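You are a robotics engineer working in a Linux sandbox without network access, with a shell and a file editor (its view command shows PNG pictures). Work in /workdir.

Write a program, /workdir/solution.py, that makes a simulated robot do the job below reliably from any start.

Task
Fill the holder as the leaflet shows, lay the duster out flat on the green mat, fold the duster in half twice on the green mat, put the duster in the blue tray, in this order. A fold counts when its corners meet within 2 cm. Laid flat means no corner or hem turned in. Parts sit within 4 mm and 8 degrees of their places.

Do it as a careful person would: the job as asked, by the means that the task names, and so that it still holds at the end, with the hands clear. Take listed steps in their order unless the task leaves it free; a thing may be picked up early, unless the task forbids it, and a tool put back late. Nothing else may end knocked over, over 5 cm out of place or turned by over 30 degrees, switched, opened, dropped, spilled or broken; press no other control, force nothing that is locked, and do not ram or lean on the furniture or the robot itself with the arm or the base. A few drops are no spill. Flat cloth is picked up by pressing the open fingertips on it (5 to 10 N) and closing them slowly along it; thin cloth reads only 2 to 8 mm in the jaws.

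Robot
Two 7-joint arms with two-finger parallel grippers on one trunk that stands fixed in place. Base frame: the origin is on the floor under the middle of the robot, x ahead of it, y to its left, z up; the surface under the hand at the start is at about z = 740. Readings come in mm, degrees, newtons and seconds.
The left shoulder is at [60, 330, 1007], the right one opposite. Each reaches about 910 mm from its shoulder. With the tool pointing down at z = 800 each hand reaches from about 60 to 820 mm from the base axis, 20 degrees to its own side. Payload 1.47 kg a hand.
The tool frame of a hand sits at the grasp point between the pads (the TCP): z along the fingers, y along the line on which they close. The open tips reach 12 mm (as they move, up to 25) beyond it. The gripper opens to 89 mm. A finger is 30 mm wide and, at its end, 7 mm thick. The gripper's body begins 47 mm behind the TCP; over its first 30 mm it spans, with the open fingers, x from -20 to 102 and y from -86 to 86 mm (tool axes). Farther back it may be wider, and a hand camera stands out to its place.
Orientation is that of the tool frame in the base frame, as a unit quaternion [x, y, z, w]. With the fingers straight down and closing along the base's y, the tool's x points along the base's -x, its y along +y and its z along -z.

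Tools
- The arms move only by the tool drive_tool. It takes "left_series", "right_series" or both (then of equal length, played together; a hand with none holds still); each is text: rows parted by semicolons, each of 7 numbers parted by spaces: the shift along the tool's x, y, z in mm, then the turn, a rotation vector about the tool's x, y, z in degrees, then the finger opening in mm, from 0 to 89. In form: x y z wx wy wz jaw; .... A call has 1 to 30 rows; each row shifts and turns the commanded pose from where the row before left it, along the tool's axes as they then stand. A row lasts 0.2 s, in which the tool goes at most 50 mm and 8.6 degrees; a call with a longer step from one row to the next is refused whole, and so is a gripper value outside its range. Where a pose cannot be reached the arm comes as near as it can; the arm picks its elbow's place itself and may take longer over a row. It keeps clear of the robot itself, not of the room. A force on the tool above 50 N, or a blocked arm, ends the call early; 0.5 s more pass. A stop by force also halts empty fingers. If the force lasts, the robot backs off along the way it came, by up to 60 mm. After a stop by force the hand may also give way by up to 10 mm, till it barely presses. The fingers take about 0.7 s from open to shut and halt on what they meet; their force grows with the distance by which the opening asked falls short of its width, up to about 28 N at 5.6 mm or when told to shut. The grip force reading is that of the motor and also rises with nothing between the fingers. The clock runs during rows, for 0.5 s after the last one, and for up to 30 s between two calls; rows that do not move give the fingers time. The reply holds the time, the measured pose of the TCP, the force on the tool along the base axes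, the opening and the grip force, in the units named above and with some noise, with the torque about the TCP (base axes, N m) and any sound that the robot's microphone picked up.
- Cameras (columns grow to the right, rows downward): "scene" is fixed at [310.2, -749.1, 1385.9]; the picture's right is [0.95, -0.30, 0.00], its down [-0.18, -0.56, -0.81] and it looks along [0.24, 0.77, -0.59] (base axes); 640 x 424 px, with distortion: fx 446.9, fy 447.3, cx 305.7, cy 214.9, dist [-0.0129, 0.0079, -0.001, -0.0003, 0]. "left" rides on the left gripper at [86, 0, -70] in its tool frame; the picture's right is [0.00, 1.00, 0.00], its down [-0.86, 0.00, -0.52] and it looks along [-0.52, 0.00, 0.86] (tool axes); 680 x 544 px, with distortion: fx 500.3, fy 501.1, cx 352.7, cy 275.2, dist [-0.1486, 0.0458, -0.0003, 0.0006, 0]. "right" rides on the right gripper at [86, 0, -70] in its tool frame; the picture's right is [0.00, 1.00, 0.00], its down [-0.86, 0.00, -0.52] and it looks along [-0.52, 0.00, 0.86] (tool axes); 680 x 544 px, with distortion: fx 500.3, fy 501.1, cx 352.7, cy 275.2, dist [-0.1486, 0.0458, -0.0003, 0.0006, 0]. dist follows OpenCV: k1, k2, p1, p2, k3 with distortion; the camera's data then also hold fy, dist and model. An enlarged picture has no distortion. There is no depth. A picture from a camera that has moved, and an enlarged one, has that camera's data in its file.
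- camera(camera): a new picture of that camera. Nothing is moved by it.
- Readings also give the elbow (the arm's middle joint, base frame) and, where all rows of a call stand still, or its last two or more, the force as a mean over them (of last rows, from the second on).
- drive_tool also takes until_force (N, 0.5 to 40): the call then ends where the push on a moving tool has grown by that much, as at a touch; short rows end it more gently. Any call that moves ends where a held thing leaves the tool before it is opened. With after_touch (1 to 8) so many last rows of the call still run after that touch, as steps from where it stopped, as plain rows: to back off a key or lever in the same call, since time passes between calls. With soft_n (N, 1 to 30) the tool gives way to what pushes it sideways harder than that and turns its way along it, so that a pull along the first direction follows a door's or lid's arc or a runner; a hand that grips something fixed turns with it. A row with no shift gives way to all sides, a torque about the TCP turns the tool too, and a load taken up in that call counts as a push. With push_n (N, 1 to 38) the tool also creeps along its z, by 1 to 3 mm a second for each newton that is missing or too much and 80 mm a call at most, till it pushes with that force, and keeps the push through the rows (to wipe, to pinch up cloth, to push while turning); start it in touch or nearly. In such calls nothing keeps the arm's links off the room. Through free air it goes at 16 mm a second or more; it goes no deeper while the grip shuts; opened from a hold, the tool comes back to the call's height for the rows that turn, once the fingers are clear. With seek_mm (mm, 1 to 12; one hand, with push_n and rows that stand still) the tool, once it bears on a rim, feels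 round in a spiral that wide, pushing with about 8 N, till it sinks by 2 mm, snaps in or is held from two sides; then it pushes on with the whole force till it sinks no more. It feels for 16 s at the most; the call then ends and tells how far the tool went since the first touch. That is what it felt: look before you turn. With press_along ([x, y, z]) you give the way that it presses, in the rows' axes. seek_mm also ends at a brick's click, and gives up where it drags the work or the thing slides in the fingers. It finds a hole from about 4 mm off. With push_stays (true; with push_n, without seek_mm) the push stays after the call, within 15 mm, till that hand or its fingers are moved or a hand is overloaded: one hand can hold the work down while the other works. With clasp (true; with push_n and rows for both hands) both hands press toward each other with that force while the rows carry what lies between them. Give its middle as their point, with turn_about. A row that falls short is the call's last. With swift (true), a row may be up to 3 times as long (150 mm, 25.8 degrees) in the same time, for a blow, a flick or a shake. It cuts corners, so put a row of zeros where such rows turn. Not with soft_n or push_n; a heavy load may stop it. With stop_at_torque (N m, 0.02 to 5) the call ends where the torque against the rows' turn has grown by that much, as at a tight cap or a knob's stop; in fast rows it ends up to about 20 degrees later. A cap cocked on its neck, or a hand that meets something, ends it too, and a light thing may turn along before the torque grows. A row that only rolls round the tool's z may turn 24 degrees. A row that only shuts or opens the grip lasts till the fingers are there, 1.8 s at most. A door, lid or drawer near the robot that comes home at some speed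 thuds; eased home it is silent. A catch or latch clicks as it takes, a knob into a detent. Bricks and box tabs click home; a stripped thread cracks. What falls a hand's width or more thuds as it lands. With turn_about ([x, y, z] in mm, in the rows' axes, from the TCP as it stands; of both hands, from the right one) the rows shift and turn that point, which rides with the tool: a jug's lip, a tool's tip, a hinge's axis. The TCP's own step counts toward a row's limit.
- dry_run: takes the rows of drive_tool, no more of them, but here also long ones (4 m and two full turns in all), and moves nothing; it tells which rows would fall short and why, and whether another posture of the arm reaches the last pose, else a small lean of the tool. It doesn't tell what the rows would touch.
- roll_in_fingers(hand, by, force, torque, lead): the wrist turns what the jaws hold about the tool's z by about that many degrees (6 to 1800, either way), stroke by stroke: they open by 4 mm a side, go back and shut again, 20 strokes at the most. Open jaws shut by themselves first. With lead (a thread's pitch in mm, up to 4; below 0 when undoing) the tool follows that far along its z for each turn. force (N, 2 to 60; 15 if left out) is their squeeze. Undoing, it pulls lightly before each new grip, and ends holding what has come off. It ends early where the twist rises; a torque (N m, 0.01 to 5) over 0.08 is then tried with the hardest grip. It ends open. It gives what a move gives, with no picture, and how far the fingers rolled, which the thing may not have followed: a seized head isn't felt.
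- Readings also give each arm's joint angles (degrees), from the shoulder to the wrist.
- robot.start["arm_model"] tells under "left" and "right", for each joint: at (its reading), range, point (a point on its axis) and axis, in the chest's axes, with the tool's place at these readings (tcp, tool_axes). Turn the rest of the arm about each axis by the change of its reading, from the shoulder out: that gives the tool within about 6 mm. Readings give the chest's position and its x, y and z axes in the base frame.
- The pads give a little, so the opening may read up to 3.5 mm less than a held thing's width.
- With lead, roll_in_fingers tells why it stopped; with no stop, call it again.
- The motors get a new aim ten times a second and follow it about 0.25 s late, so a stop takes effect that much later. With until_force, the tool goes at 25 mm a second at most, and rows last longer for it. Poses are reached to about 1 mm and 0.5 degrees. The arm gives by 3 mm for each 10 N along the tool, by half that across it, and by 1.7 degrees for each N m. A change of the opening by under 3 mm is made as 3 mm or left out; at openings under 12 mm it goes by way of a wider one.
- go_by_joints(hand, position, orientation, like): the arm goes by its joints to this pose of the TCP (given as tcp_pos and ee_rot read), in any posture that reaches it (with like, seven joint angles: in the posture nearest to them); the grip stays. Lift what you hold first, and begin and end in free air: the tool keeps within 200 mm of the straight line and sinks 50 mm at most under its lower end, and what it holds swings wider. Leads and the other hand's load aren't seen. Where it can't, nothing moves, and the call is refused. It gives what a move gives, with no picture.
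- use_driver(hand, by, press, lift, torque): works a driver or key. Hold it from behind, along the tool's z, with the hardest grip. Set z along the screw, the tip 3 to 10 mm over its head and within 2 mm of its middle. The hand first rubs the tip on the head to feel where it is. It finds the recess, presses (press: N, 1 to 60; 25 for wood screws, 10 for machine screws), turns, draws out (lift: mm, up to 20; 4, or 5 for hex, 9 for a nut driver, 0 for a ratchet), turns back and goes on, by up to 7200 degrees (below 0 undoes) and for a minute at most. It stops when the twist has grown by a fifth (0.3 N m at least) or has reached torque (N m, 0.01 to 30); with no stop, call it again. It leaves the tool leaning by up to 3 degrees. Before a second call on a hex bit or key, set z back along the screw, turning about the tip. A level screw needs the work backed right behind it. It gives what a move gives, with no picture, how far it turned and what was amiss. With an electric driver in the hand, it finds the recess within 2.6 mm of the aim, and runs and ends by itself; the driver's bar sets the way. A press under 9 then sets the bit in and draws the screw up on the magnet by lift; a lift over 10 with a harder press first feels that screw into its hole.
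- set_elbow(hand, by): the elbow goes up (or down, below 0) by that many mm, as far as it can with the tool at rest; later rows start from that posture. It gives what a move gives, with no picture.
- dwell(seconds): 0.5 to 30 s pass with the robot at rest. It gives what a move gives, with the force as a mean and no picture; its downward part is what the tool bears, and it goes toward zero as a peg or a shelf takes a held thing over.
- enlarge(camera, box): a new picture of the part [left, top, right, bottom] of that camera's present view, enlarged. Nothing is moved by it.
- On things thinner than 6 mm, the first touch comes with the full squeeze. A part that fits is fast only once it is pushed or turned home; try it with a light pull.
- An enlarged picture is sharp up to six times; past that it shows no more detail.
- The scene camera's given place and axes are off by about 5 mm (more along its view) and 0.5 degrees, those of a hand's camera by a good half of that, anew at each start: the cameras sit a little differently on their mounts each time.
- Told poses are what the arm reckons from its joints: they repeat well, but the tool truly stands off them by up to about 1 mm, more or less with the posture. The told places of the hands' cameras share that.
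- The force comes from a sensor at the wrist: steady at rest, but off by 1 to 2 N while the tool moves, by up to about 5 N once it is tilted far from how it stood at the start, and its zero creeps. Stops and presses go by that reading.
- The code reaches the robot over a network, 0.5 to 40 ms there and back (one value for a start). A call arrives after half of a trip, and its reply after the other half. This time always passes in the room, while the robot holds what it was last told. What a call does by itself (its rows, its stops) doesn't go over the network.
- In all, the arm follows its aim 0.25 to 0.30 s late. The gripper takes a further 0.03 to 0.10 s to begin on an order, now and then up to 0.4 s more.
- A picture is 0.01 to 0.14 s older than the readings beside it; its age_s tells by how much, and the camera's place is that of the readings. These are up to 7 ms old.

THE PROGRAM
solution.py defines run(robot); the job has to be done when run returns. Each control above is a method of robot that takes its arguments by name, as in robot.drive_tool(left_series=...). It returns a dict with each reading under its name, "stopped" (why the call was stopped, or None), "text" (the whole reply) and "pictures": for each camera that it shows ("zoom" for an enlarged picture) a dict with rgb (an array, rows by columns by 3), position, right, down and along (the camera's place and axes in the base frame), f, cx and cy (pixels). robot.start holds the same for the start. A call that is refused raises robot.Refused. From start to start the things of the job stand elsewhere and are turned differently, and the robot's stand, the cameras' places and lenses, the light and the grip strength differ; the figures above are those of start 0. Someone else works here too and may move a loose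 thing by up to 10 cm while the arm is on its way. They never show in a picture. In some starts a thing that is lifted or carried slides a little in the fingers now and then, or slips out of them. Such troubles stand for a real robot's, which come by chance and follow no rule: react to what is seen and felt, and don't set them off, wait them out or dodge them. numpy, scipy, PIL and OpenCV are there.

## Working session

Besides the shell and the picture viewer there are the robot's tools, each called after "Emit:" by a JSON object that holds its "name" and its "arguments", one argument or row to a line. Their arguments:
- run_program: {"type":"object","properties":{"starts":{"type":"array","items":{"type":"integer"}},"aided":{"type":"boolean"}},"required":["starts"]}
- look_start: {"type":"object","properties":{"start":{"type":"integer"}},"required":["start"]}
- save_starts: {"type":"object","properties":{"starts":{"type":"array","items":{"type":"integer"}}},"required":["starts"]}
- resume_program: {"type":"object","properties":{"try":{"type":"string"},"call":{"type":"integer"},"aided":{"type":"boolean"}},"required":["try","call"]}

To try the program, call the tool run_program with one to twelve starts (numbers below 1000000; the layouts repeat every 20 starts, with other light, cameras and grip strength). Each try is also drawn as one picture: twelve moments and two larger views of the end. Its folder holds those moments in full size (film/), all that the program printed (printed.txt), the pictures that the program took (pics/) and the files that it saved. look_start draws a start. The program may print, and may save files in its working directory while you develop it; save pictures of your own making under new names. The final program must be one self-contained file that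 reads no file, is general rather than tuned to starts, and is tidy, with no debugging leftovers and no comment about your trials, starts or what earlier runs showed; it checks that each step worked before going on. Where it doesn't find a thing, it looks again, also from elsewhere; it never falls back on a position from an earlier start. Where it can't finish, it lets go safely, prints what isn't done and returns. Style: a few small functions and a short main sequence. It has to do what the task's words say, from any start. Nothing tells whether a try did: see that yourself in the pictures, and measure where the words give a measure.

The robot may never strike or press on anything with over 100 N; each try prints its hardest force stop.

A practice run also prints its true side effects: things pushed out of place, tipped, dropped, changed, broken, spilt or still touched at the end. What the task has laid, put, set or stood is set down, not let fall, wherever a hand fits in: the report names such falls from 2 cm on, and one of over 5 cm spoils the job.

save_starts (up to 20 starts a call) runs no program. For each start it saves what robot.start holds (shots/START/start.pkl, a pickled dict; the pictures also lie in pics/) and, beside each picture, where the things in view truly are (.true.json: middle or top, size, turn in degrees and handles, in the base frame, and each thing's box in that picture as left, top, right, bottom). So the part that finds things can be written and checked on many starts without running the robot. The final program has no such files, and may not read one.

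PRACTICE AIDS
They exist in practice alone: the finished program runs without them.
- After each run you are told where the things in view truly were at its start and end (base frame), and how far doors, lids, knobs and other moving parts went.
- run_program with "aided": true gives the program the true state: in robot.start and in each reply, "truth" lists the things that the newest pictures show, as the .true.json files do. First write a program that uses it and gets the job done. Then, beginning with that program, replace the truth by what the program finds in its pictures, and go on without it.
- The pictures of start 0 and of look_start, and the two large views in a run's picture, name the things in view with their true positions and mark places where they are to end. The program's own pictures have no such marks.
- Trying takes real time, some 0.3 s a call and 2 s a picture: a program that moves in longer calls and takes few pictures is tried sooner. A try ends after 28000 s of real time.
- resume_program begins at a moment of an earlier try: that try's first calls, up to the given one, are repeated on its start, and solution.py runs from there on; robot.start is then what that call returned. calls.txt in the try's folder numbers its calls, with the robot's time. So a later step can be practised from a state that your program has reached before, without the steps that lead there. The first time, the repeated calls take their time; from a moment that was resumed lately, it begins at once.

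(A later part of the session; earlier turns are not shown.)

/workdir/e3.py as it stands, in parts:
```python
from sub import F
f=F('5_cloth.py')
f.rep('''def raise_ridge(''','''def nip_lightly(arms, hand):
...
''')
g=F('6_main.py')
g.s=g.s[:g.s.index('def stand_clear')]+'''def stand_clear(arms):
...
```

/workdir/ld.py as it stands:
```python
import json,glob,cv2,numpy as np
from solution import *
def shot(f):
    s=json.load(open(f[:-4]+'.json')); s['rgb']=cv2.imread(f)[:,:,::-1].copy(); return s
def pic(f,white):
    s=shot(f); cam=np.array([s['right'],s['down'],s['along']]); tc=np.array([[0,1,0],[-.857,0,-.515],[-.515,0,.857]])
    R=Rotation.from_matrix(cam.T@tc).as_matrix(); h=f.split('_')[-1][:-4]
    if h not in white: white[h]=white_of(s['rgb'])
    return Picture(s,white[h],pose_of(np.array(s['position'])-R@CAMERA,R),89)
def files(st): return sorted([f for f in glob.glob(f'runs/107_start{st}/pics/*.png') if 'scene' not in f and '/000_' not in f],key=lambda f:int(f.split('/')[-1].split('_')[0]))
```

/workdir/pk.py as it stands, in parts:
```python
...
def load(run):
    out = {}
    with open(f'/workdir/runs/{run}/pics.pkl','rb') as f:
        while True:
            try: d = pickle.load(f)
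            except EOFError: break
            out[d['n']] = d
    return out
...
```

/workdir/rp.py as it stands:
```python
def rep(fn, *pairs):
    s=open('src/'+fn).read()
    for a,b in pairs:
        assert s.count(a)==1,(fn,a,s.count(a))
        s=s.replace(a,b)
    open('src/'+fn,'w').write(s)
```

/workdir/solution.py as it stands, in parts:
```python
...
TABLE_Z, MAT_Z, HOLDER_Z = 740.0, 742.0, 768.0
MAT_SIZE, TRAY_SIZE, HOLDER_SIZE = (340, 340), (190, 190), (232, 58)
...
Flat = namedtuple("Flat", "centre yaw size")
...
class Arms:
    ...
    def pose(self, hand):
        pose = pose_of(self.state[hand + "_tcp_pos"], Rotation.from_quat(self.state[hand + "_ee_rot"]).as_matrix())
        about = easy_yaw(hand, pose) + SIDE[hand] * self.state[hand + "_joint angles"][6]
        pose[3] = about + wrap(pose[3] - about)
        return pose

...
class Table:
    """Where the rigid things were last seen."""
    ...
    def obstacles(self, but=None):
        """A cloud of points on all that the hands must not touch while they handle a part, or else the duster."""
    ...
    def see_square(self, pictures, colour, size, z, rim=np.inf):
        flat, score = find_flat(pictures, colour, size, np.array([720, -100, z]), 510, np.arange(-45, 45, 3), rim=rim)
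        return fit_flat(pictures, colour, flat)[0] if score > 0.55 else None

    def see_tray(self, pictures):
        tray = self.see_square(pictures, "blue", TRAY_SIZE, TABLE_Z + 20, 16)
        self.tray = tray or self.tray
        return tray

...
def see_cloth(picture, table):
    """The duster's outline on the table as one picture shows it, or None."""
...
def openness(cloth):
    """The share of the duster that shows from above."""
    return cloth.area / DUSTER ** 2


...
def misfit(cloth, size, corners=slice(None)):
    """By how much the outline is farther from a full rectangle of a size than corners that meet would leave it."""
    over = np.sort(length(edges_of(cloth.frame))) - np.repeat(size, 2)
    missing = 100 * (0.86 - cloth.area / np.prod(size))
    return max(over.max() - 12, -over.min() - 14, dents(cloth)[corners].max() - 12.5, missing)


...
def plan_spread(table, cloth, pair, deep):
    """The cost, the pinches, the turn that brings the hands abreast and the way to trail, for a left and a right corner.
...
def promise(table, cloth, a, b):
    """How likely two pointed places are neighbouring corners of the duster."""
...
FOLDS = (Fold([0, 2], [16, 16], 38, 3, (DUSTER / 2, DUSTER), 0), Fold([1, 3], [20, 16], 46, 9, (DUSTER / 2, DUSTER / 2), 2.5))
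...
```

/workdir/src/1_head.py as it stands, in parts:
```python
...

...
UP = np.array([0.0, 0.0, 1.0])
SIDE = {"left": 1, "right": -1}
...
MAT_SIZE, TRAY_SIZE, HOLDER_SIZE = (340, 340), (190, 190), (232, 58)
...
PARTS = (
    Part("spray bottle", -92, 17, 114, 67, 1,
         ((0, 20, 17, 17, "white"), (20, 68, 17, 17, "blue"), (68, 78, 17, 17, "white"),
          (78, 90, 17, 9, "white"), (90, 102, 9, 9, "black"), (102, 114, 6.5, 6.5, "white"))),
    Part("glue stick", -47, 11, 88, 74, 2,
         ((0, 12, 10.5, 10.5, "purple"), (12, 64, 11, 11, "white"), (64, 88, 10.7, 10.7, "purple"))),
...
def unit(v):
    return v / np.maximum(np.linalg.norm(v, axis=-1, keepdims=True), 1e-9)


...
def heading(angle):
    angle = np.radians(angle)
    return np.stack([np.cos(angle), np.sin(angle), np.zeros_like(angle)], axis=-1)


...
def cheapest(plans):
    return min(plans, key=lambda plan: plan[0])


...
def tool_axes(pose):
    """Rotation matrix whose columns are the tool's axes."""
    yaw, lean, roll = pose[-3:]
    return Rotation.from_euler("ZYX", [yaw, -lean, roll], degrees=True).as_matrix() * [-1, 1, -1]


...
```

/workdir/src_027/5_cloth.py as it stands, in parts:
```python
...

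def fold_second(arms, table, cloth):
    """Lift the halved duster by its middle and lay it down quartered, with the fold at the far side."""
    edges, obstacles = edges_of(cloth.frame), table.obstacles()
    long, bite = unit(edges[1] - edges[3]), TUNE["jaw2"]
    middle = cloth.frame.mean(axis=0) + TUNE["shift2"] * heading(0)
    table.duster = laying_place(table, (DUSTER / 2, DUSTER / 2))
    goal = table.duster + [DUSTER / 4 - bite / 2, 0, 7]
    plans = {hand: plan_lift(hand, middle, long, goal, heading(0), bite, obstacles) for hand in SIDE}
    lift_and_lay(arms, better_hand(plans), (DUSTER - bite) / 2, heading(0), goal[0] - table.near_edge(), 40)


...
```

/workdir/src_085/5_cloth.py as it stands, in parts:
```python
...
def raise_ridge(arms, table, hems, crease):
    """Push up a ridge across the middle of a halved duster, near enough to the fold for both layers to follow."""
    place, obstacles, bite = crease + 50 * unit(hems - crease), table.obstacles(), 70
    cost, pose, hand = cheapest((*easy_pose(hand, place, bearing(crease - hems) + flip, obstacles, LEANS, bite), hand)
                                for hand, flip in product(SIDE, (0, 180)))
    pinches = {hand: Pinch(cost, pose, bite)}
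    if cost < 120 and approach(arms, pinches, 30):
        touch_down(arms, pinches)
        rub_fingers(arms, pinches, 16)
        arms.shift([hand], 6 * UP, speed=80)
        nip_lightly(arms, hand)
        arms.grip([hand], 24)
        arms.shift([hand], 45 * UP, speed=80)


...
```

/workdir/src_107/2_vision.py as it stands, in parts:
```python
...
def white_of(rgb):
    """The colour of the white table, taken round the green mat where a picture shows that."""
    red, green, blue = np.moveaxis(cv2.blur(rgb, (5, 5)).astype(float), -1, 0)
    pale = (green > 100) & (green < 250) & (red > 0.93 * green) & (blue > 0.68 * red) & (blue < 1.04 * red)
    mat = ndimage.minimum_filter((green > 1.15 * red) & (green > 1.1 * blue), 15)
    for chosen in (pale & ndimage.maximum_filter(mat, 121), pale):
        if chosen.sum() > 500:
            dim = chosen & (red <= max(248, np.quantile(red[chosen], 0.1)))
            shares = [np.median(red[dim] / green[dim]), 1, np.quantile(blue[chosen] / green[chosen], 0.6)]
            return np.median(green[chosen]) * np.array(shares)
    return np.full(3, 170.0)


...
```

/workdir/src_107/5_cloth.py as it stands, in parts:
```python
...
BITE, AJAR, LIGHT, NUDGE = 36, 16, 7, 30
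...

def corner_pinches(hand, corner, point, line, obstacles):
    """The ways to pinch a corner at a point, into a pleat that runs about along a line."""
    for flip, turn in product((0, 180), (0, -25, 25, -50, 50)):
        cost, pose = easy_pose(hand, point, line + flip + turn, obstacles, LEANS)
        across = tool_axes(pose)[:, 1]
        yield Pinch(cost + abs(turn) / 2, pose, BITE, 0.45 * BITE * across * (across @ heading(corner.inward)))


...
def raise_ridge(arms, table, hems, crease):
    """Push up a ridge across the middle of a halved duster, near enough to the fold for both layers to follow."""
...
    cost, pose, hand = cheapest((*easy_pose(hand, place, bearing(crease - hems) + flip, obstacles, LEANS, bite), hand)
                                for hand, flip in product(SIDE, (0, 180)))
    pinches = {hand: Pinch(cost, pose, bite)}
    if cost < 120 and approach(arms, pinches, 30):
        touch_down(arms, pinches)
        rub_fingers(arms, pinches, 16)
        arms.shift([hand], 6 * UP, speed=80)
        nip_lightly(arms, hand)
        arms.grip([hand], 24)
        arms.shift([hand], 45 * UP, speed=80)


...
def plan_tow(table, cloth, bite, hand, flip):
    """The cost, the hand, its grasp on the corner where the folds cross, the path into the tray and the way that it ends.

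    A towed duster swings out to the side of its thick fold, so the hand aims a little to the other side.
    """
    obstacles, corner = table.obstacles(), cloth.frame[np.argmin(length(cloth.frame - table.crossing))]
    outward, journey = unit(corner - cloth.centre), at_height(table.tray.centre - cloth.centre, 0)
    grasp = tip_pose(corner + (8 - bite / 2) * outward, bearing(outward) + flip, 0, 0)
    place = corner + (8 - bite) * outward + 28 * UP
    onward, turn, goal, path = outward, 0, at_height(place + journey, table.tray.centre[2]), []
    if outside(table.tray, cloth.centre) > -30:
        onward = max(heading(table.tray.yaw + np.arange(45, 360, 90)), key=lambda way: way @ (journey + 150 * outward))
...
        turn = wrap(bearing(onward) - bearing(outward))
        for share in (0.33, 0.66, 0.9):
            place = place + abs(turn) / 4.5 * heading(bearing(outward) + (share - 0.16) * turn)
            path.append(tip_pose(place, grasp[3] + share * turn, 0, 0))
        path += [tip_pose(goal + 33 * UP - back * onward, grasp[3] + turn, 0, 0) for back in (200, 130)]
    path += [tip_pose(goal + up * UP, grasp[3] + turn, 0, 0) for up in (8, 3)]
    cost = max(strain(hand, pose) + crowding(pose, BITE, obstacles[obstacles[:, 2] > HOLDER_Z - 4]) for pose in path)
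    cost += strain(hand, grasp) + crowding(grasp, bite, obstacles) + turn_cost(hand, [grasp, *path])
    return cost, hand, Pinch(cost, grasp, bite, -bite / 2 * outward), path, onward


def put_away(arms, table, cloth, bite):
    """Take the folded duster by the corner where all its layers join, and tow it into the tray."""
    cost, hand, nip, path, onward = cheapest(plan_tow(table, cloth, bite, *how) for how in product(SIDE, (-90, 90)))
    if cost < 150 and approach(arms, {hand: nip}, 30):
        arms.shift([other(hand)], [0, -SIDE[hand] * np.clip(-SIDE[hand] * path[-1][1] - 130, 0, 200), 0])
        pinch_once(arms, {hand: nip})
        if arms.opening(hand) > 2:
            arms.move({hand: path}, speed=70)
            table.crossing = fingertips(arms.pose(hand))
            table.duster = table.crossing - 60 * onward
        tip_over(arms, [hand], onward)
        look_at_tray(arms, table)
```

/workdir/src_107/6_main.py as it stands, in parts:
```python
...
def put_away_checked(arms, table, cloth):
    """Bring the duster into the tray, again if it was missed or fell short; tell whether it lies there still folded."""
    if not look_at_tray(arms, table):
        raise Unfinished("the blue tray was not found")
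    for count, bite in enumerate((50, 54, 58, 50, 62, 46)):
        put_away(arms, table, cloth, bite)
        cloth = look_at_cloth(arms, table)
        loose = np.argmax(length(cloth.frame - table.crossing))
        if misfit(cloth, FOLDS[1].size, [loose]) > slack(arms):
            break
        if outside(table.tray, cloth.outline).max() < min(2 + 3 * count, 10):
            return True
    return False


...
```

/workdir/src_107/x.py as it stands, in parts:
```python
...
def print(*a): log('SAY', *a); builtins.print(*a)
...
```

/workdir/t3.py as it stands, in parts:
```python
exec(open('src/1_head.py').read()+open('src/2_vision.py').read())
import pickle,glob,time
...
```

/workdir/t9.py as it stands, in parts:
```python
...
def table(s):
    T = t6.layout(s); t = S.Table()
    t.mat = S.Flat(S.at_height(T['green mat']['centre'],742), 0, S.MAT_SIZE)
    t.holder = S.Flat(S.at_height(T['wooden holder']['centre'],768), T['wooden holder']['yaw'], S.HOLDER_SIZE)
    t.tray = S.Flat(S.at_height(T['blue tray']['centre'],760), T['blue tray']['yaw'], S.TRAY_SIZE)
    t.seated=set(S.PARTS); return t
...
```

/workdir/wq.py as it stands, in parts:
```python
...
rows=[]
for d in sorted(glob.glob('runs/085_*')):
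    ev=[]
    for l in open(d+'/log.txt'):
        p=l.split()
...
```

View /workdir/v/a.jpg

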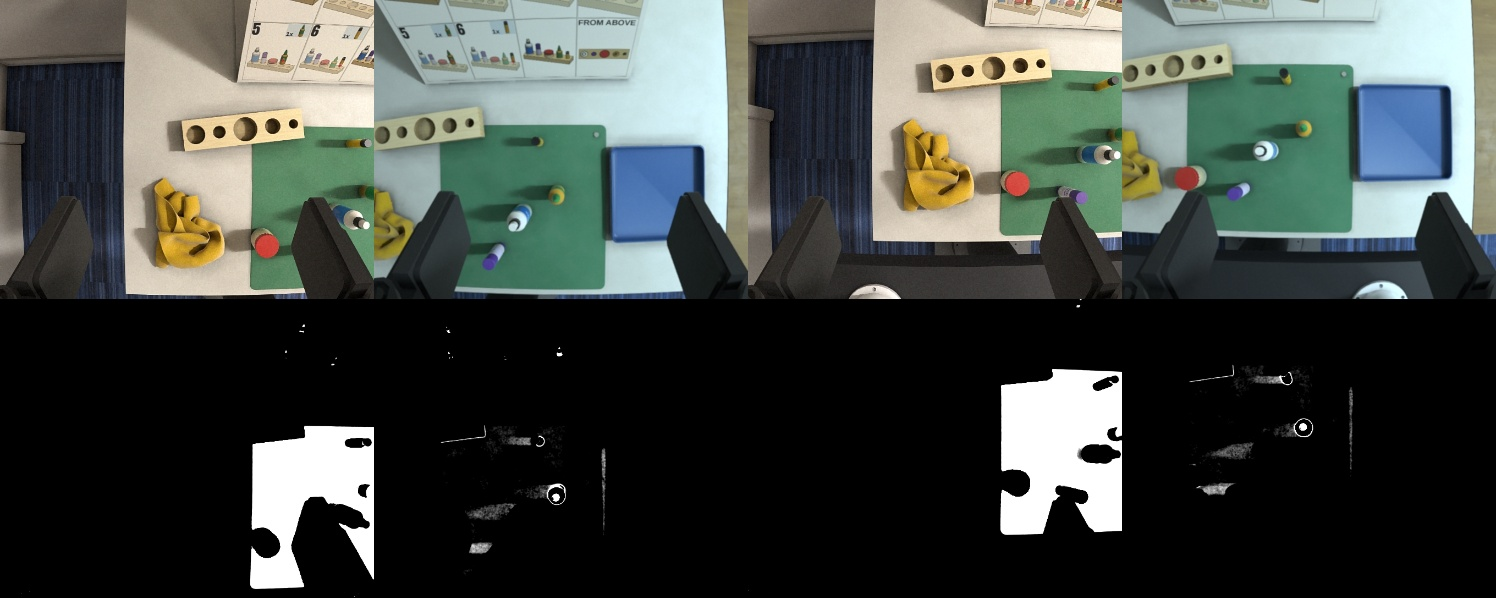

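View /workdir/v/b.jpg

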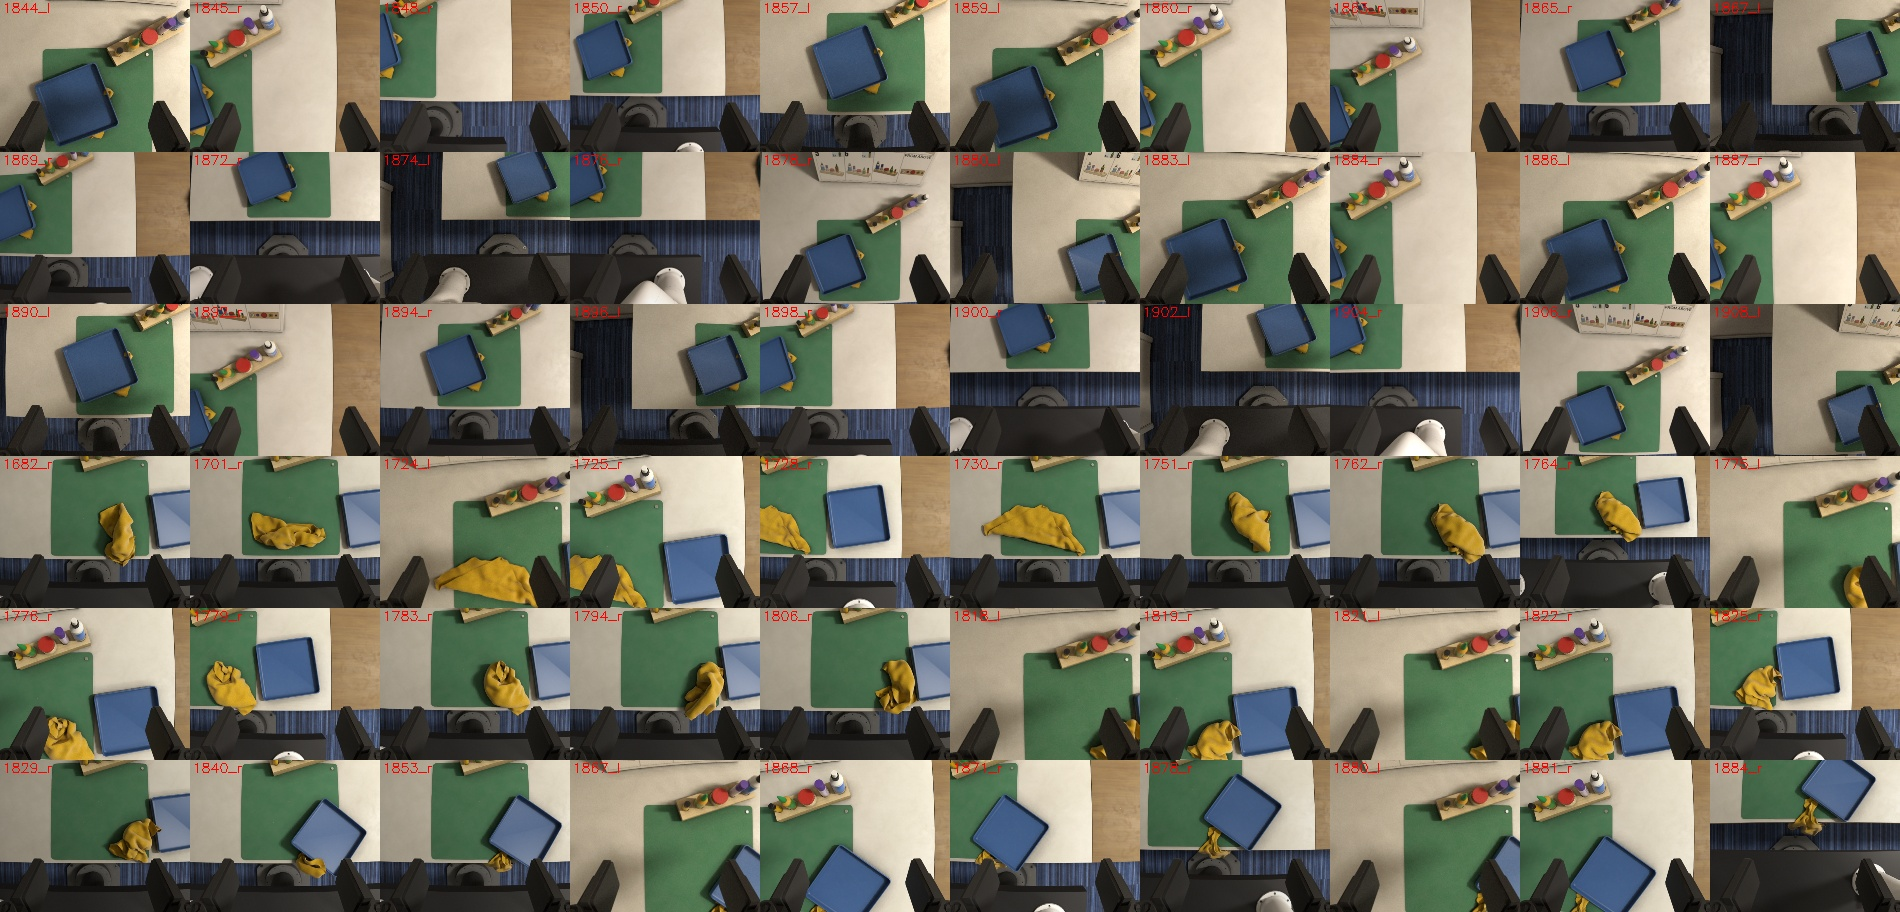

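```bash
cd /workdir && cp solution_107.txt old107.py && python3 - <<'E'
from rp import rep
rep('2_vision.py',('''    for chosen in (pale & ndimage.maximum_filter(mat, 121), pale):
''','''    border = ndimage.maximum_filter(mat, 121)
    bright = border & ~ndimage.maximum_filter(mat, 21) & (np.minimum(red, blue) > 100) & (green > 100) & (green < 250)
    if bright.sum() > 5000 and pale[bright].mean() < 0.4:
        tints = np.dstack([red, blue]) / np.maximum(green, 1)[..., None]
        pale = bright & (np.abs(tints - np.median(tints[bright], axis=0)).max(axis=-1) < 0.05)
    for chosen in (pale & border, pale):
'''))
E
cat src/[1-9]_*.py > solution.py; grep -n "def obstacles" -A12 solution.py; grep -n "def look_at_tray" -A12 solution.py; grep -n "def see_tray" -A8 solution.py
(timeout 100 python3 - <<'E'
from ld import *
import old107
fs=files(307)[:6]; w={}; P=[pic(f,w) for f in fs]; print(w)
t=Table(); t.mat=t.see_square(P[:2],'mat',MAT_SIZE,MAT_Z); print(t.mat); t.see_tray(P[:4]); print(t.tray)
n=0
for d in sorted(glob.glob('runs/*'))[::-1]:
    for h in ('left','right'):
        f=sorted(glob.glob(d+f'/pics/00[45]_{h}.png'))
        if f:
            rgb=cv2.imread(f[0])[:,:,::-1].copy(); a,b=old107.white_of(rgb),white_of(rgb); n+=1
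            if np.abs(a-b).max()>0: print(f[0],a.round(),b.round(),flush=True)
    if n>300: break
print(n)
E
) > /tmp/w.txt &
timeout 100 python3 - <<'E'
from ld import *
class Tb:
    holder=Flat(np.array([2000.,0,768]),0,HOLDER_SIZE)
    def hole(s,p): return np.array([2000.,0,768])
    def near_edge(s): return 0
out=[]
for st in (305,306,308,309,310,311,312,313,314):
    w={}; fs=files(st); pic(fs[0],w); pic(fs[1],w); s=''
    for k,f in enumerate(fs):
        j=json.load(open(f[:-4]+'.json'))
        if k>2 and abs(j['right'][0])<.5 and abs(json.load(open(fs[k-1][:-4]+'.json'))['right'][0])>.5:
            c=see_cloth(pic(f,w),Tb())
            if not c: continue
            o=openness(c); n=f.split('/')[-1].split('_')[0]
            if o>.4: s+=' F1(%s):%.0f'%(n,misfit(c,FOLDS[0].size))
            else:
                m=misfit(c,FOLDS[1].size)+2.5; s+=' F2:%.0f'%m
                if m<1:
                    for g in fs[k:k+8]+[fs[-1]]*(8-len(fs[k:k+8])):
                        i=cv2.resize(cv2.imread(g),(230,184)); cv2.putText(i,str(st)+' '+g.split('/')[-1][:6],(2,12),0,.45,(0,0,255)); out.append(i)
    print(st,s,flush=True)
fs=files(306)
for g in fs[-62:-30]:
    i=cv2.resize(cv2.imread(g),(230,184)); cv2.putText(i,g.split('/')[-1][:6],(2,12),0,.45,(0,0,255)); out.append(i)
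cv2.imwrite('v/b.jpg',np.vstack([np.hstack(out[k:k+8]) for k in range(0,len(out),8)]))
E
wait; cat /tmp/w.txt
```

```text
690:    def obstacles(self, but=None):
691-        """A cloud of points on all that the hands must not touch while they handle a part, or else the duster."""
692-        clouds = [self.heap] if but else []
693-        for flat, depth in ((self.holder, 24), (self.tray, 16)):
694-            half = np.divide(flat.size, 2)
695-            block = box_points(((-half[0], half[0]), (-half[1], half[1]), (-depth, 2)), 8)
696-            walls = block[(np.abs(block[:, :2]) > half - 1).any(axis=1) | (flat is self.holder)]
697-            clouds.append(flat.centre + walls @ [heading(flat.yaw), heading(flat.yaw + 90), UP])
698-        for part in PARTS:
699-            stance = self.stance(part)
700-            if stance and part != but:
701-                clouds += [stance.foot + stance.axis * level + ring(stance.axis, 16) * radius
702-                           for low, high, wide, narrow, _ in part.bands
765:def look_at_tray(arms, table):
766-    """Find the tray anew, from as many places as it takes; tell whether it was seen."""
767-    hand, pictures = "left" if table.tray.centre[1] > 0 else "right", []
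768-    for x, y, z in ((-55, 0, 450), (-60, 120, 540), (30, -90, 540)):
769-        arms.travel_alone(hand, view_pose(hand, table.tray.centre + [x, y, z]), jaw=OPEN, settle=1)
770-        pictures.append(arms.look(hand))
771-        if table.see_tray(pictures):
772-            return True
773-    return False
774-
775-
776-# ---------------------------------------------------------------- filling the holder
777-
723:    def see_tray(self, pictures):
724-        tray = self.see_square(pictures, "blue", TRAY_SIZE, TABLE_Z + 20, 16)
725-        self.tray = tray or self.tray
726-        return tray
727-
728-    def see_part(self, pictures, part, spots):
729-        stance, score = find_part(pictures, part, spots, UPRIGHT)
730-        if score < 0.5 or part in self.handled:
731-            stance, score = max((stance, score), find_part(pictures, part, spots[::2], FALLEN), key=lambda fit: fit[1])
305  F2:24 F2:62 F1(365):-7 F2:8 F1(587):-6 F2:17 F1(826):-1 F2:15 F1(1043):-5 F2:39 F1(1198):-6 F2:31 F1(1324):-7 F2:10 F1(1476):-6 F2:40 F1(1568):-5 F2:4 F1(1779):-4 F2:15
306  F1(175):-1 F2:11 F1(560):-8 F2:46 F1(717):-2 F2:4 F1(811):-7 F2:26 F1(951):-6 F2:1
308  F2:75 F2:70 F1(191):-8 F2:7 F1(511):-2 F2:3 F1(644):-9 F2:26 F1(874):-6 F2:0 F1(1619):0 F1(1842):-8 F2:24 F1(1977):-9 F2:22
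309  F1(195):-7 F2:3 F1(431):-5 F2:4 F1(605):-6 F2:6 F1(704):-1 F2:-1 F1(865):-5 F2:3 F1(994):-6 F2:11 F1(1312):2 F1(1809):-9 F2:9
310  F2:23 F1(755):-8 F2:8
311  F2:47 F1(317):-7 F2:2 F1(549):-8 F2:-5
312  F2:81 F2:61 F1(211):-7 F2:38 F1(366):5 F1(474):8 F1(865):-7 F2:-4 F1(1071):-6 F2:1 F1(1237):3 F1(1407):-7 F2:25 F1(1566):-2 F2:-2
313  F2:66 F2:62 F1(252):-8 F2:6 F1(502):-6 F2:4 F1(709):-2 F2:18 F1(864):1 F1(1105):-7 F2:4 F1(1369):-7 F2:22
314  F2:39 F2:44 F1(249):-8 F2:-3
{'left': array([224.94392523, 213.        , 194.47826087]), 'right': array([181.07865169, 204.        , 204.94444444])}
Flat(centre=array([403.65639098, -96.80844613, 741.61037461]), yaw=np.float64(-0.09939234379501506), size=(340, 340))
Flat(centre=array([ 435.5730986 , -370.45229765,  759.32017006]), yaw=np.float64(0.9490953490622542), size=(190, 190))
runs/107_start307/pics/005_right.png [175. 180. 147.] [181. 204. 205.]
runs/025_start81/pics/005_right.png [234. 224. 199.] [170. 170. 170.]
runs/022_start81/pics/005_right.png [236. 227. 201.] [170. 170. 170.]
226
```

View /workdir/v/b.jpg

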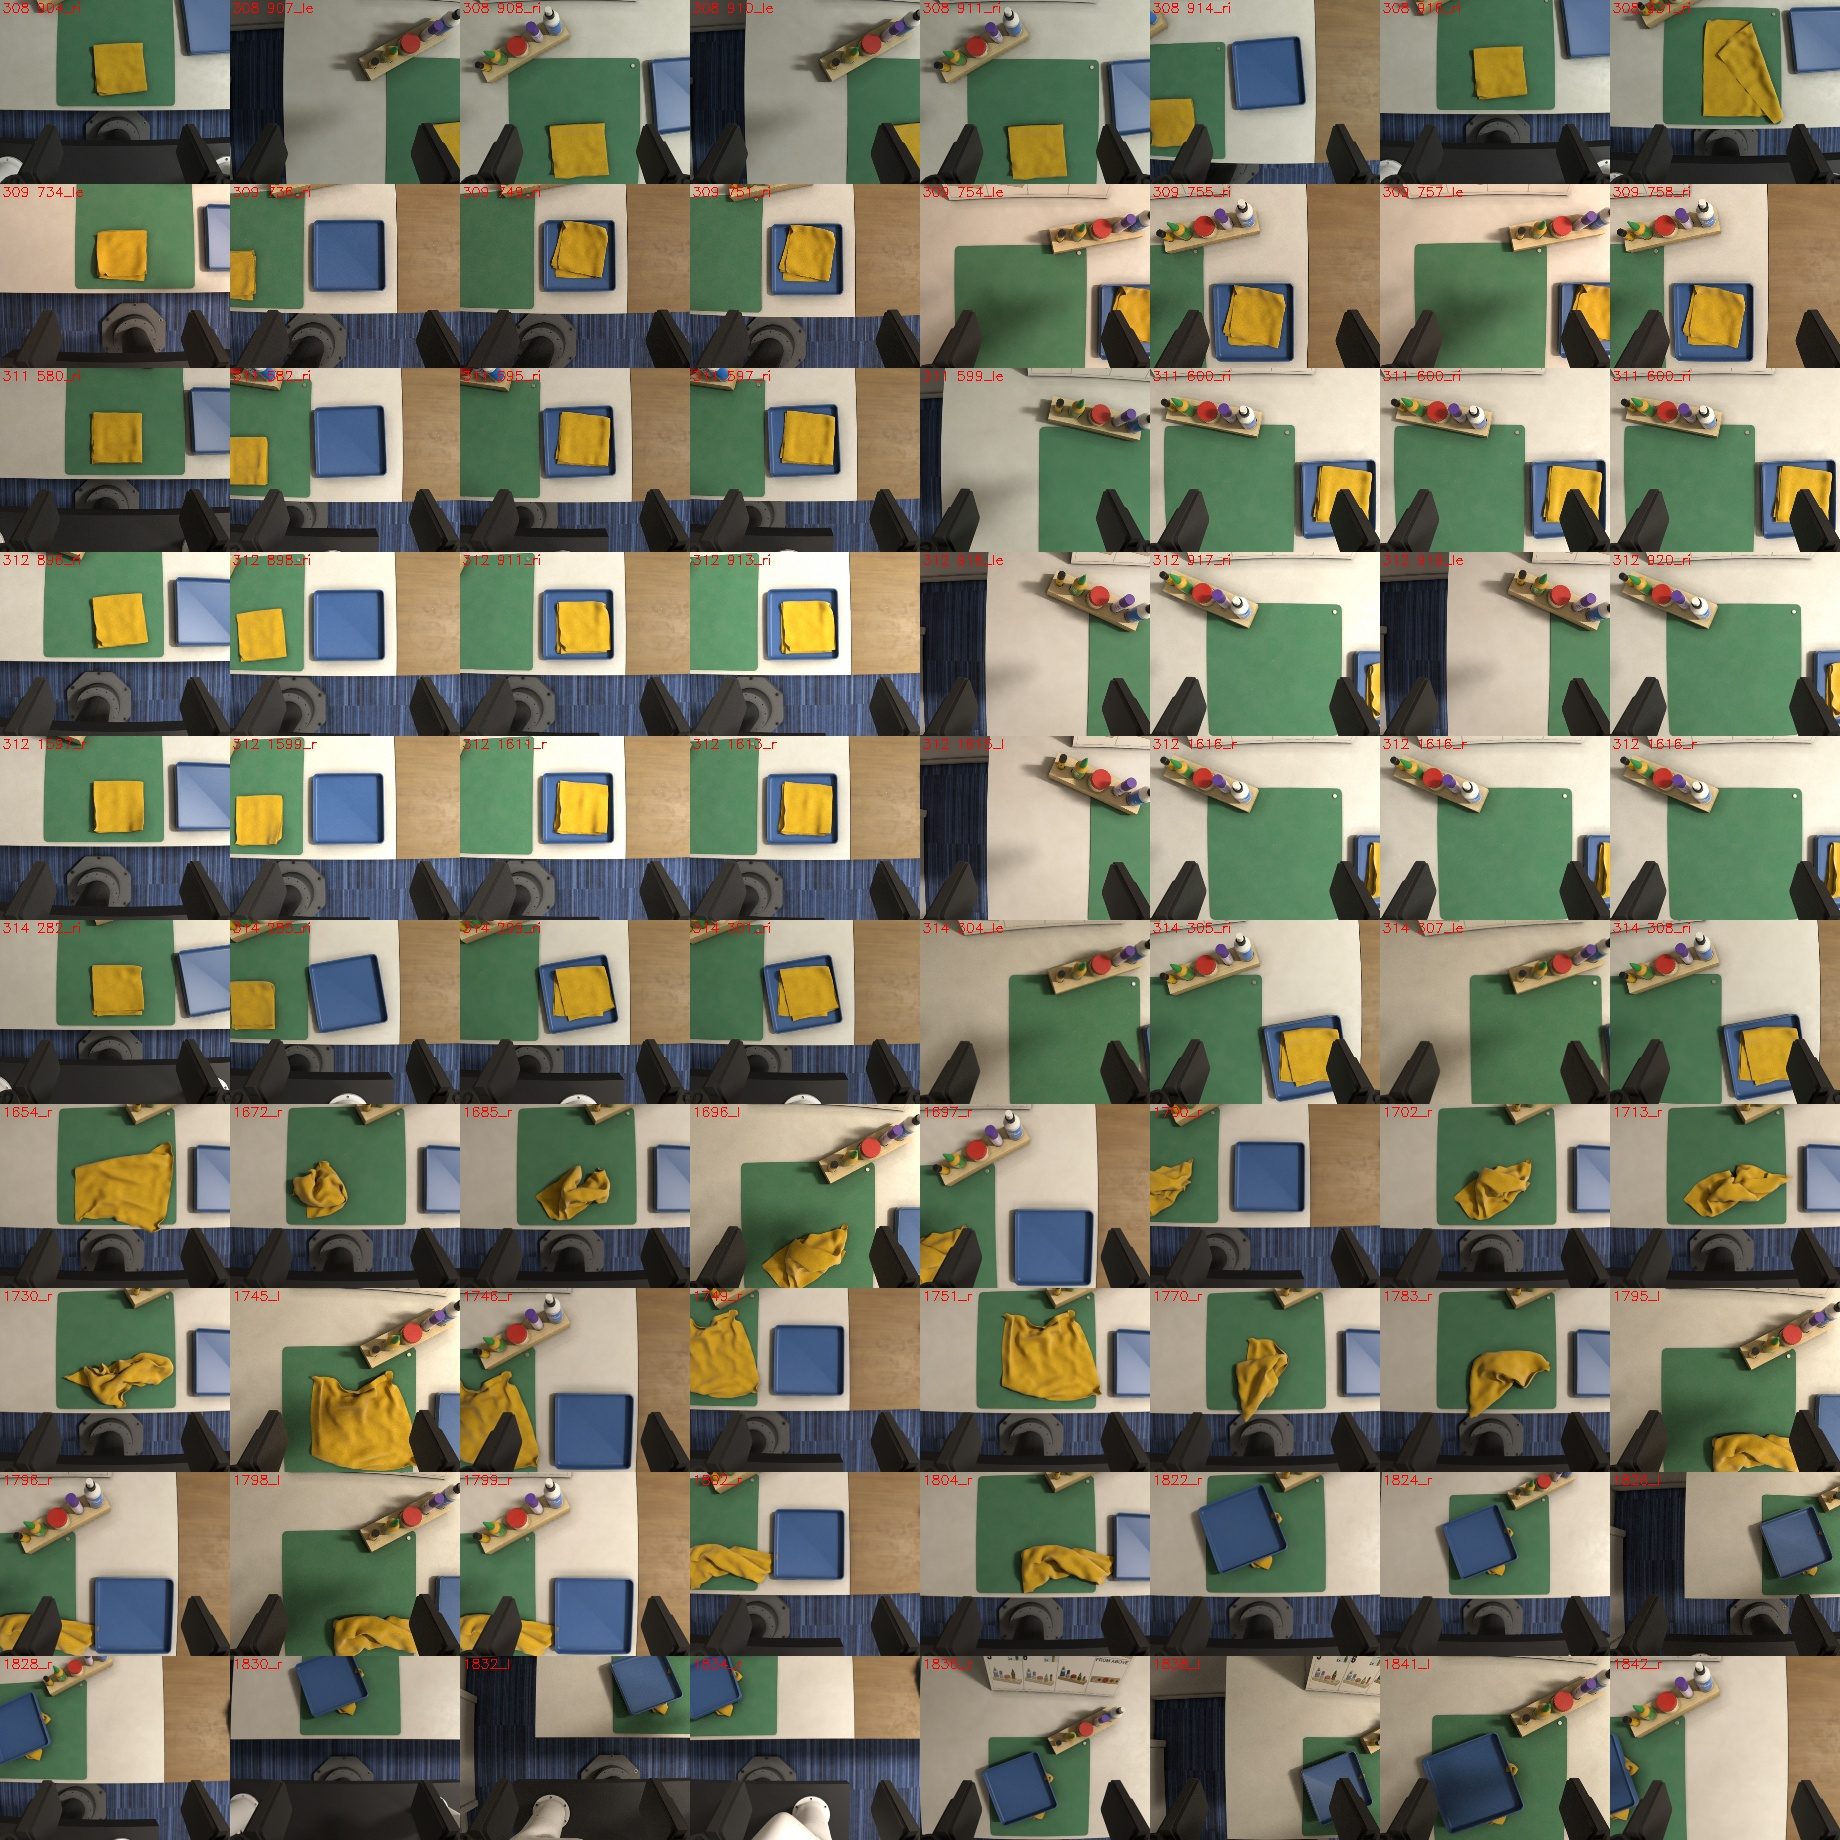

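```bash
cd /workdir && python3 - <<'E'
import glob,ast,numpy as np
R={'fold_second':[],'put_away':[]}
for d in sorted(glob.glob('runs/085_*')):
    last=None
    for l in open(d+'/log.txt'):
        p=l.split()
        if len(p)<5: continue
        if p[3]=='ACT': last=p[4]
        if p[3]=='TRUE': c=np.array(ast.literal_eval(p[4]))[:,:2]; g=np.linalg.norm(c-c[:,None],axis=2).max()
        if p[3]=='misfit' and last in R: R[last].append((round(float(p[-1])+2.5*(last=='fold_second')),round(g))); last=None
for k in R: print(k,sorted(R[k]))
from rp import rep
rep('2_vision.py',('''        pale = bright & (np.abs(tints - np.median(tints[bright], axis=0)).max(axis=-1) < 0.05)
''','''        tinted = bright & (np.abs(tints - np.median(tints[bright], axis=0)).max(axis=-1) < 0.05)
        pale = tinted if tinted[bright].mean() > 0.5 else pale
'''))
rep('5_cloth.py',('crease + 55 * unit(hems - crease), table.obstacles(), 76','crease + 50 * unit(hems - crease), table.obstacles(), 70'),
('(90 - bite / 2)','(87 - bite / 2)'),
('''def corner_pinches(''','''def straddles(pose, obstacles):
    """Whether a wide bite at a pose could take in something besides the cloth, such as the tray's rim."""
    return (np.abs((obstacles - pose[:3]) @ tool_axes(pose)) < [19, BITE / 2 + 12, 40]).all(axis=1).any()


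def corner_pinches('''),
('''        across = tool_axes(pose)[:, 1]
''','''        cost += 200 * straddles(pose, obstacles)
        across = tool_axes(pose)[:, 1]
'''))
rep('6_main.py',('(50, 54, 58, 50, 62, 46)','(42, 50, 54, 58, 50, 62)'))
rep('1_head.py',('PATIENCE = 11700','PATIENCE = 25000'))
E
cat src/[1-9]_*.py > solution.py; cp solution.py final.txt; python3 - <<'E'
from ld import *
import old107
for f in ['runs/107_start307/pics/005_right.png','runs/025_start81/pics/005_right.png']:
    rgb=cv2.imread(f)[:,:,::-1].copy(); print(old107.white_of(rgb).round(),white_of(rgb).round())
import solution
for st,n,mat,tr,ho in ((306,1804,(497,-48),(456,-364,-91),(690,-190,118)),(314,1829,(447,-48),(408,-331,-80),(630,-93,108)),(314,301,(447,-48),(408,-331,-80),(630,-93,108)),(309,751,(547,52),(523,-245,-90),(745,-141,102)),(312,913,(547,-98),(505,-395,-89),(727,61,67))):
    fs=files(st); w={}; pic(fs[1],w); p=pic(f'runs/107_start{st}/pics/{n}_right.png',w)
    t=Table(); t.mat=Flat(np.array([*mat,742.]),0,MAT_SIZE); t.tray=Flat(np.array([*tr[:2],760.]),tr[2],TRAY_SIZE); t.holder=Flat(np.array([*ho[:2],768.]),ho[2],HOLDER_SIZE); t.seated=set(PARTS)
    c=see_cloth(p,t); ob=t.obstacles(); s=[]
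    for k in c.corners:
        r=[]
        for M in (old107,solution):
            _,d,q=cheapest((q.cost+d-15*SIDE[h],d,q) for h,d in product(SIDE,(12,30,50)) for q in M.corner_pinches(h,k,k.tip+d*heading(k.inward),k.inward,ob))
            r.append('%d/%d%s'%(q.cost,d,'!'*int(straddles(q.pose,ob))))
        s.append('>'.join(r))
    print(st,n,s)
E
```

```text
fold_second [(-3, 9), (-3, 16), (-3, 16), (-3, 16), (-2, 9), (-2, 9), (-2, 11), (-1, 9), (-1, 19), (0, 14), (0, 21), (1, 25), (2, 26), (8, 19), (8, 22), (10, 30), (11, 30), (12, 38), (15, 37), (15, 42), (16, 34), (16, 40), (18, 49), (18, 67), (19, 32), (20, 48), (22, 52), (23, 70), (24, 38), (29, 29), (33, 47), (39, 99), (39, 101)]
put_away [(-7, 33), (-6, 3), (-6, 7), (-6, 10), (-5, 9), (-5, 10), (-5, 10), (-5, 11), (-4, 19), (-4, 24), (-3, 11), (1, 25), (2, 13), (2, 21), (2, 22), (7, 29), (16, 39)]
[175. 180. 147.] [181. 204. 205.]
[234. 224. 199.] [234. 224. 199.]
306 1804 ['14/50>14/50', '5/12>5/12', '1/12>1/12', '17/12>17/12', '30/30>30/30']
314 1829 ['8/50>8/50', '37/30>37/30', '3/12>3/12', '4/12>4/12', '26/12>26/12', '5/12>5/12']
314 301 ['55/30>55/30', '13/30>13/30', '29/12>29/12', '17/12>17/12', '59/30!>12/50']
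309 751 ['9/50>9/50', '26/12>26/12', '10/12>10/12']
312 913 ['12/30>12/30', '11/12>11/12', '12/30>12/30', '29/30>29/30']
```

```bash
cd /workdir && timeout 60 python3 - <<'E'
from ld import *
import old107, solution
for st,n,mat,tr,ho in ((306,1804,(497,-48),(456,-364,-91),(690,-190,118)),(314,1829,(447,-48),(408,-331,-80),(630,-93,108))):
    fs=files(st); w={}; pic(fs[1],w); f=f'runs/107_start{st}/pics/{n}_right.png'; p=pic(f,w)
    t=Table(); t.mat=Flat(np.array([*mat,742.]),0,MAT_SIZE); t.tray=Flat(np.array([*tr[:2],760.]),tr[2],TRAY_SIZE); t.holder=Flat(np.array([*ho[:2],768.]),ho[2],HOLDER_SIZE); t.seated=set(PARTS)
    t.see_tray([pic(fs[fs.index(f)-1],w)])
    c=see_cloth(p,t); ob=t.obstacles(); s=[]
    for pair in combinations(c.corners,2):
        if promise(t,c,*pair)<.08: continue
        r=[]
        for M in (old107,solution):
            cost,q,_,_=cheapest(M.plan_spread(t,c,o,False) for o in (pair,pair[::-1]))
            r.append('%.0f%s'%(cost,'!'*int(bool(q) and any(straddles(x.pose,ob) for x in q.values()))))
        s.append('>'.join(r))
    print(st,s)
E
sed 's/^PATIENCE = 25000/PATIENCE = 620/' final.txt > solution.py; grep -n "^PATIENCE" solution.py
```

```text
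306 ['64>64']
314 ['686!>886!', '169>169']
19:PATIENCE = 620  # seconds of real time after which the duster is not begun again
```

Emit:
{"name": "resume_program", "arguments": {
  "try": "107_start307",
  "call": 1
}}

```text
start 307: the program ran to its end; ended at 254 s after 134 calls; force stops 0; side effects: none; picture: runs/108_start307/film.png
truly, at the start (base frame, mm): wooden holder middle [558.0, 95.0, 755.0], turned -83.0 degrees; spray bottle middle [392.0, -102.0, 799.0], turned -12.0 degrees; glue stick middle [318.0, -52.0, 786.0], turned 144.0 degrees; grease pot middle [339.0, 52.0, 766.0], turned -101.0 degrees; oil bottle middle [433.0, -170.0, 791.0], turned -95.0 degrees; nozzle tube middle [532.0, -134.0, 774.0], turned -4.0 degrees; duster middle [359.0, 206.0, 758.0], its own corners [[463.0, 247.0, 741.0], [430.0, 183.0, 755.0], [283.0, 197.0, 742.0], [284.0, 265.0, 748.0]], 23% lying open; green mat top [397.0, -98.0, 742.0], turned -90.0 degrees; blue tray top [430.0, -371.0, 744.0], turned -89.0 degrees; blue tray middle [430.0, -371.0, 751.0], turned -89.0 degrees; leaflet middle [753.0, -104.0, 873.0], turned -89.0 degrees
truly, at the end (base frame, mm): wooden holder middle [560.0, 94.0, 755.0], turned -82.0 degrees; spray bottle middle [546.0, 186.0, 806.0], turned 29.0 degrees; glue stick middle [554.0, 141.0, 794.0], turned 146.0 degrees; grease pot middle [560.0, 91.0, 775.0], turned -110.0 degrees; oil bottle middle [567.0, 40.0, 800.0], turned -103.0 degrees; nozzle tube middle [573.0, -2.0, 784.0], turned 44.0 degrees; duster middle [471.0, -149.0, 749.0], its own corners [[500.0, 35.0, 756.0], [364.0, -169.0, 743.0], [382.0, -253.0, 743.0], [472.0, -211.0, 755.0]], 36% lying open; green mat top [397.0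, -98.0, 742.0], turned -90.0 degrees; blue tray top [430.0, -371.0, 744.0], turned -89.0 degrees; blue tray middle [430.0, -371.0, 751.0], turned -89.0 degrees
Not done (out of time): lay the duster flat, fold it once, fold it twice, put it in the tray.
```

```bash
cd /workdir && cp final.txt solution.py && python3 -c "import solution; print(solution.PATIENCE)" && diff solution_107.txt solution.py; cp $(ls -d runs/* | tail -1)/film.png v/last.png
```

```text
25000
19c19
< PATIENCE = 11700  # seconds of real time after which the duster is not begun again
---
> PATIENCE = 25000  # seconds of real time after which the duster is not begun again
156c156,162
<     for chosen in (pale & ndimage.maximum_filter(mat, 121), pale):
---
>     border = ndimage.maximum_filter(mat, 121)
>     bright = border & ~ndimage.maximum_filter(mat, 21) & (np.minimum(red, blue) > 100) & (green > 100) & (green < 250)
>     if bright.sum() > 5000 and pale[bright].mean() < 0.4:
>         tints = np.dstack([red, blue]) / np.maximum(green, 1)[..., None]
>         tinted = bright & (np.abs(tints - np.median(tints[bright], axis=0)).max(axis=-1) < 0.05)
>         pale = tinted if tinted[bright].mean() > 0.5 else pale
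>     for chosen in (pale & border, pale):
1391a1398,1402
> def straddles(pose, obstacles):
>     """Whether a wide bite at a pose could take in something besides the cloth, such as the tray's rim."""
>     return (np.abs((obstacles - pose[:3]) @ tool_axes(pose)) < [19, BITE / 2 + 12, 40]).all(axis=1).any()
> 
> 
1395a1407
>         cost += 200 * straddles(pose, obstacles)
1684c1696
<     place, obstacles, bite = crease + 55 * unit(hems - crease), table.obstacles(), 76
---
>     place, obstacles, bite = crease + 50 * unit(hems - crease), table.obstacles(), 70
1758c1770
<         goal = table.tray.centre + (90 - bite / 2) * onward + 8 * unit(journey) + 9 * outward[1] * np.cross(UP, onward)
---
>         goal = table.tray.centre + (87 - bite / 2) * onward + 8 * unit(journey) + 9 * outward[1] * np.cross(UP, onward)
1812c1824
<     for count, bite in enumerate((50, 54, 58, 50, 62, 46)):
---
>     for count, bite in enumerate((42, 50, 54, 58, 50, 62)):
```

View /workdir/v/last.png

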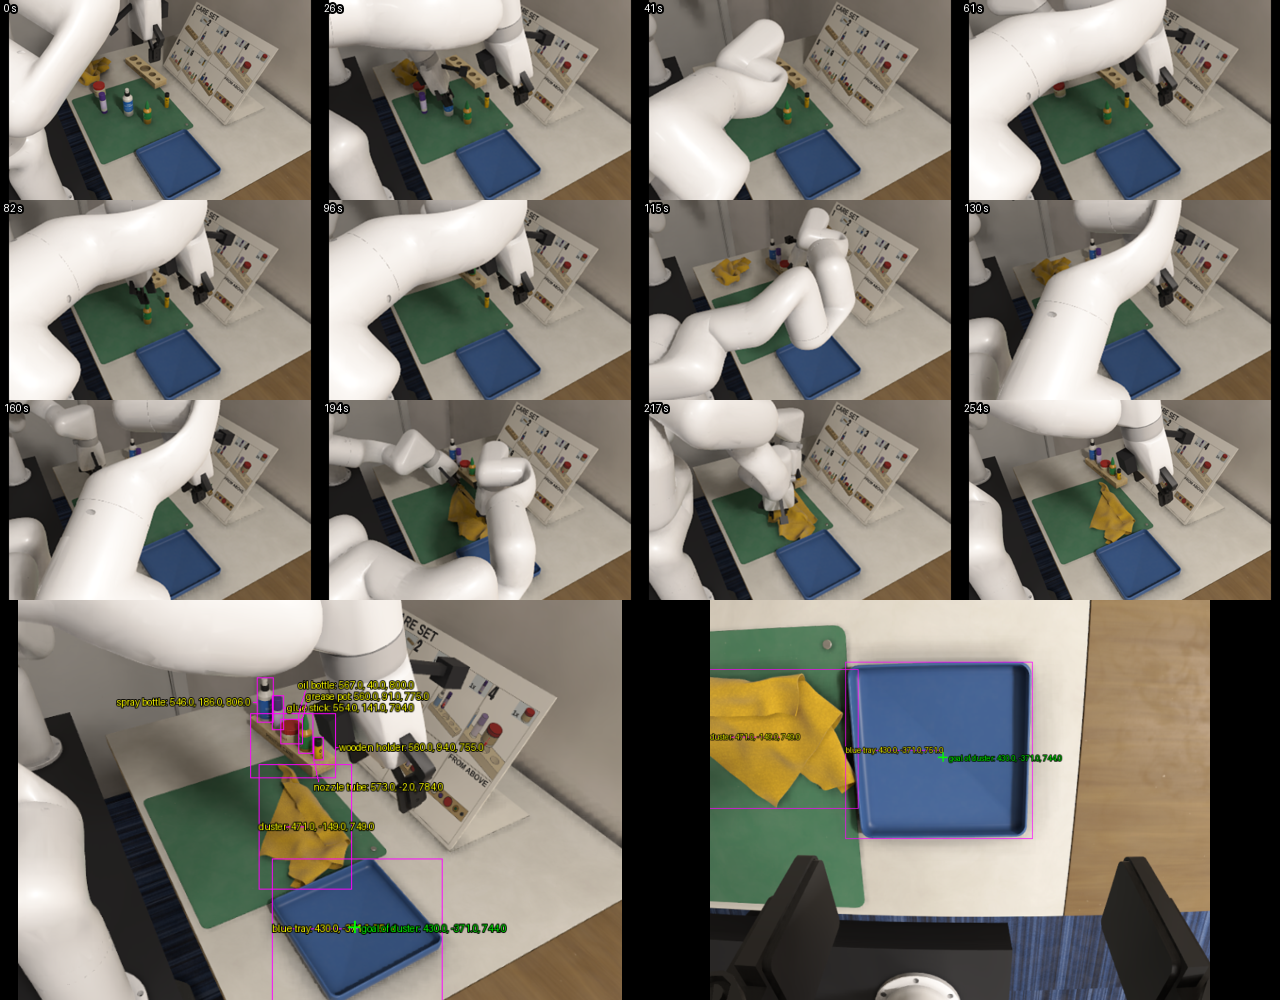

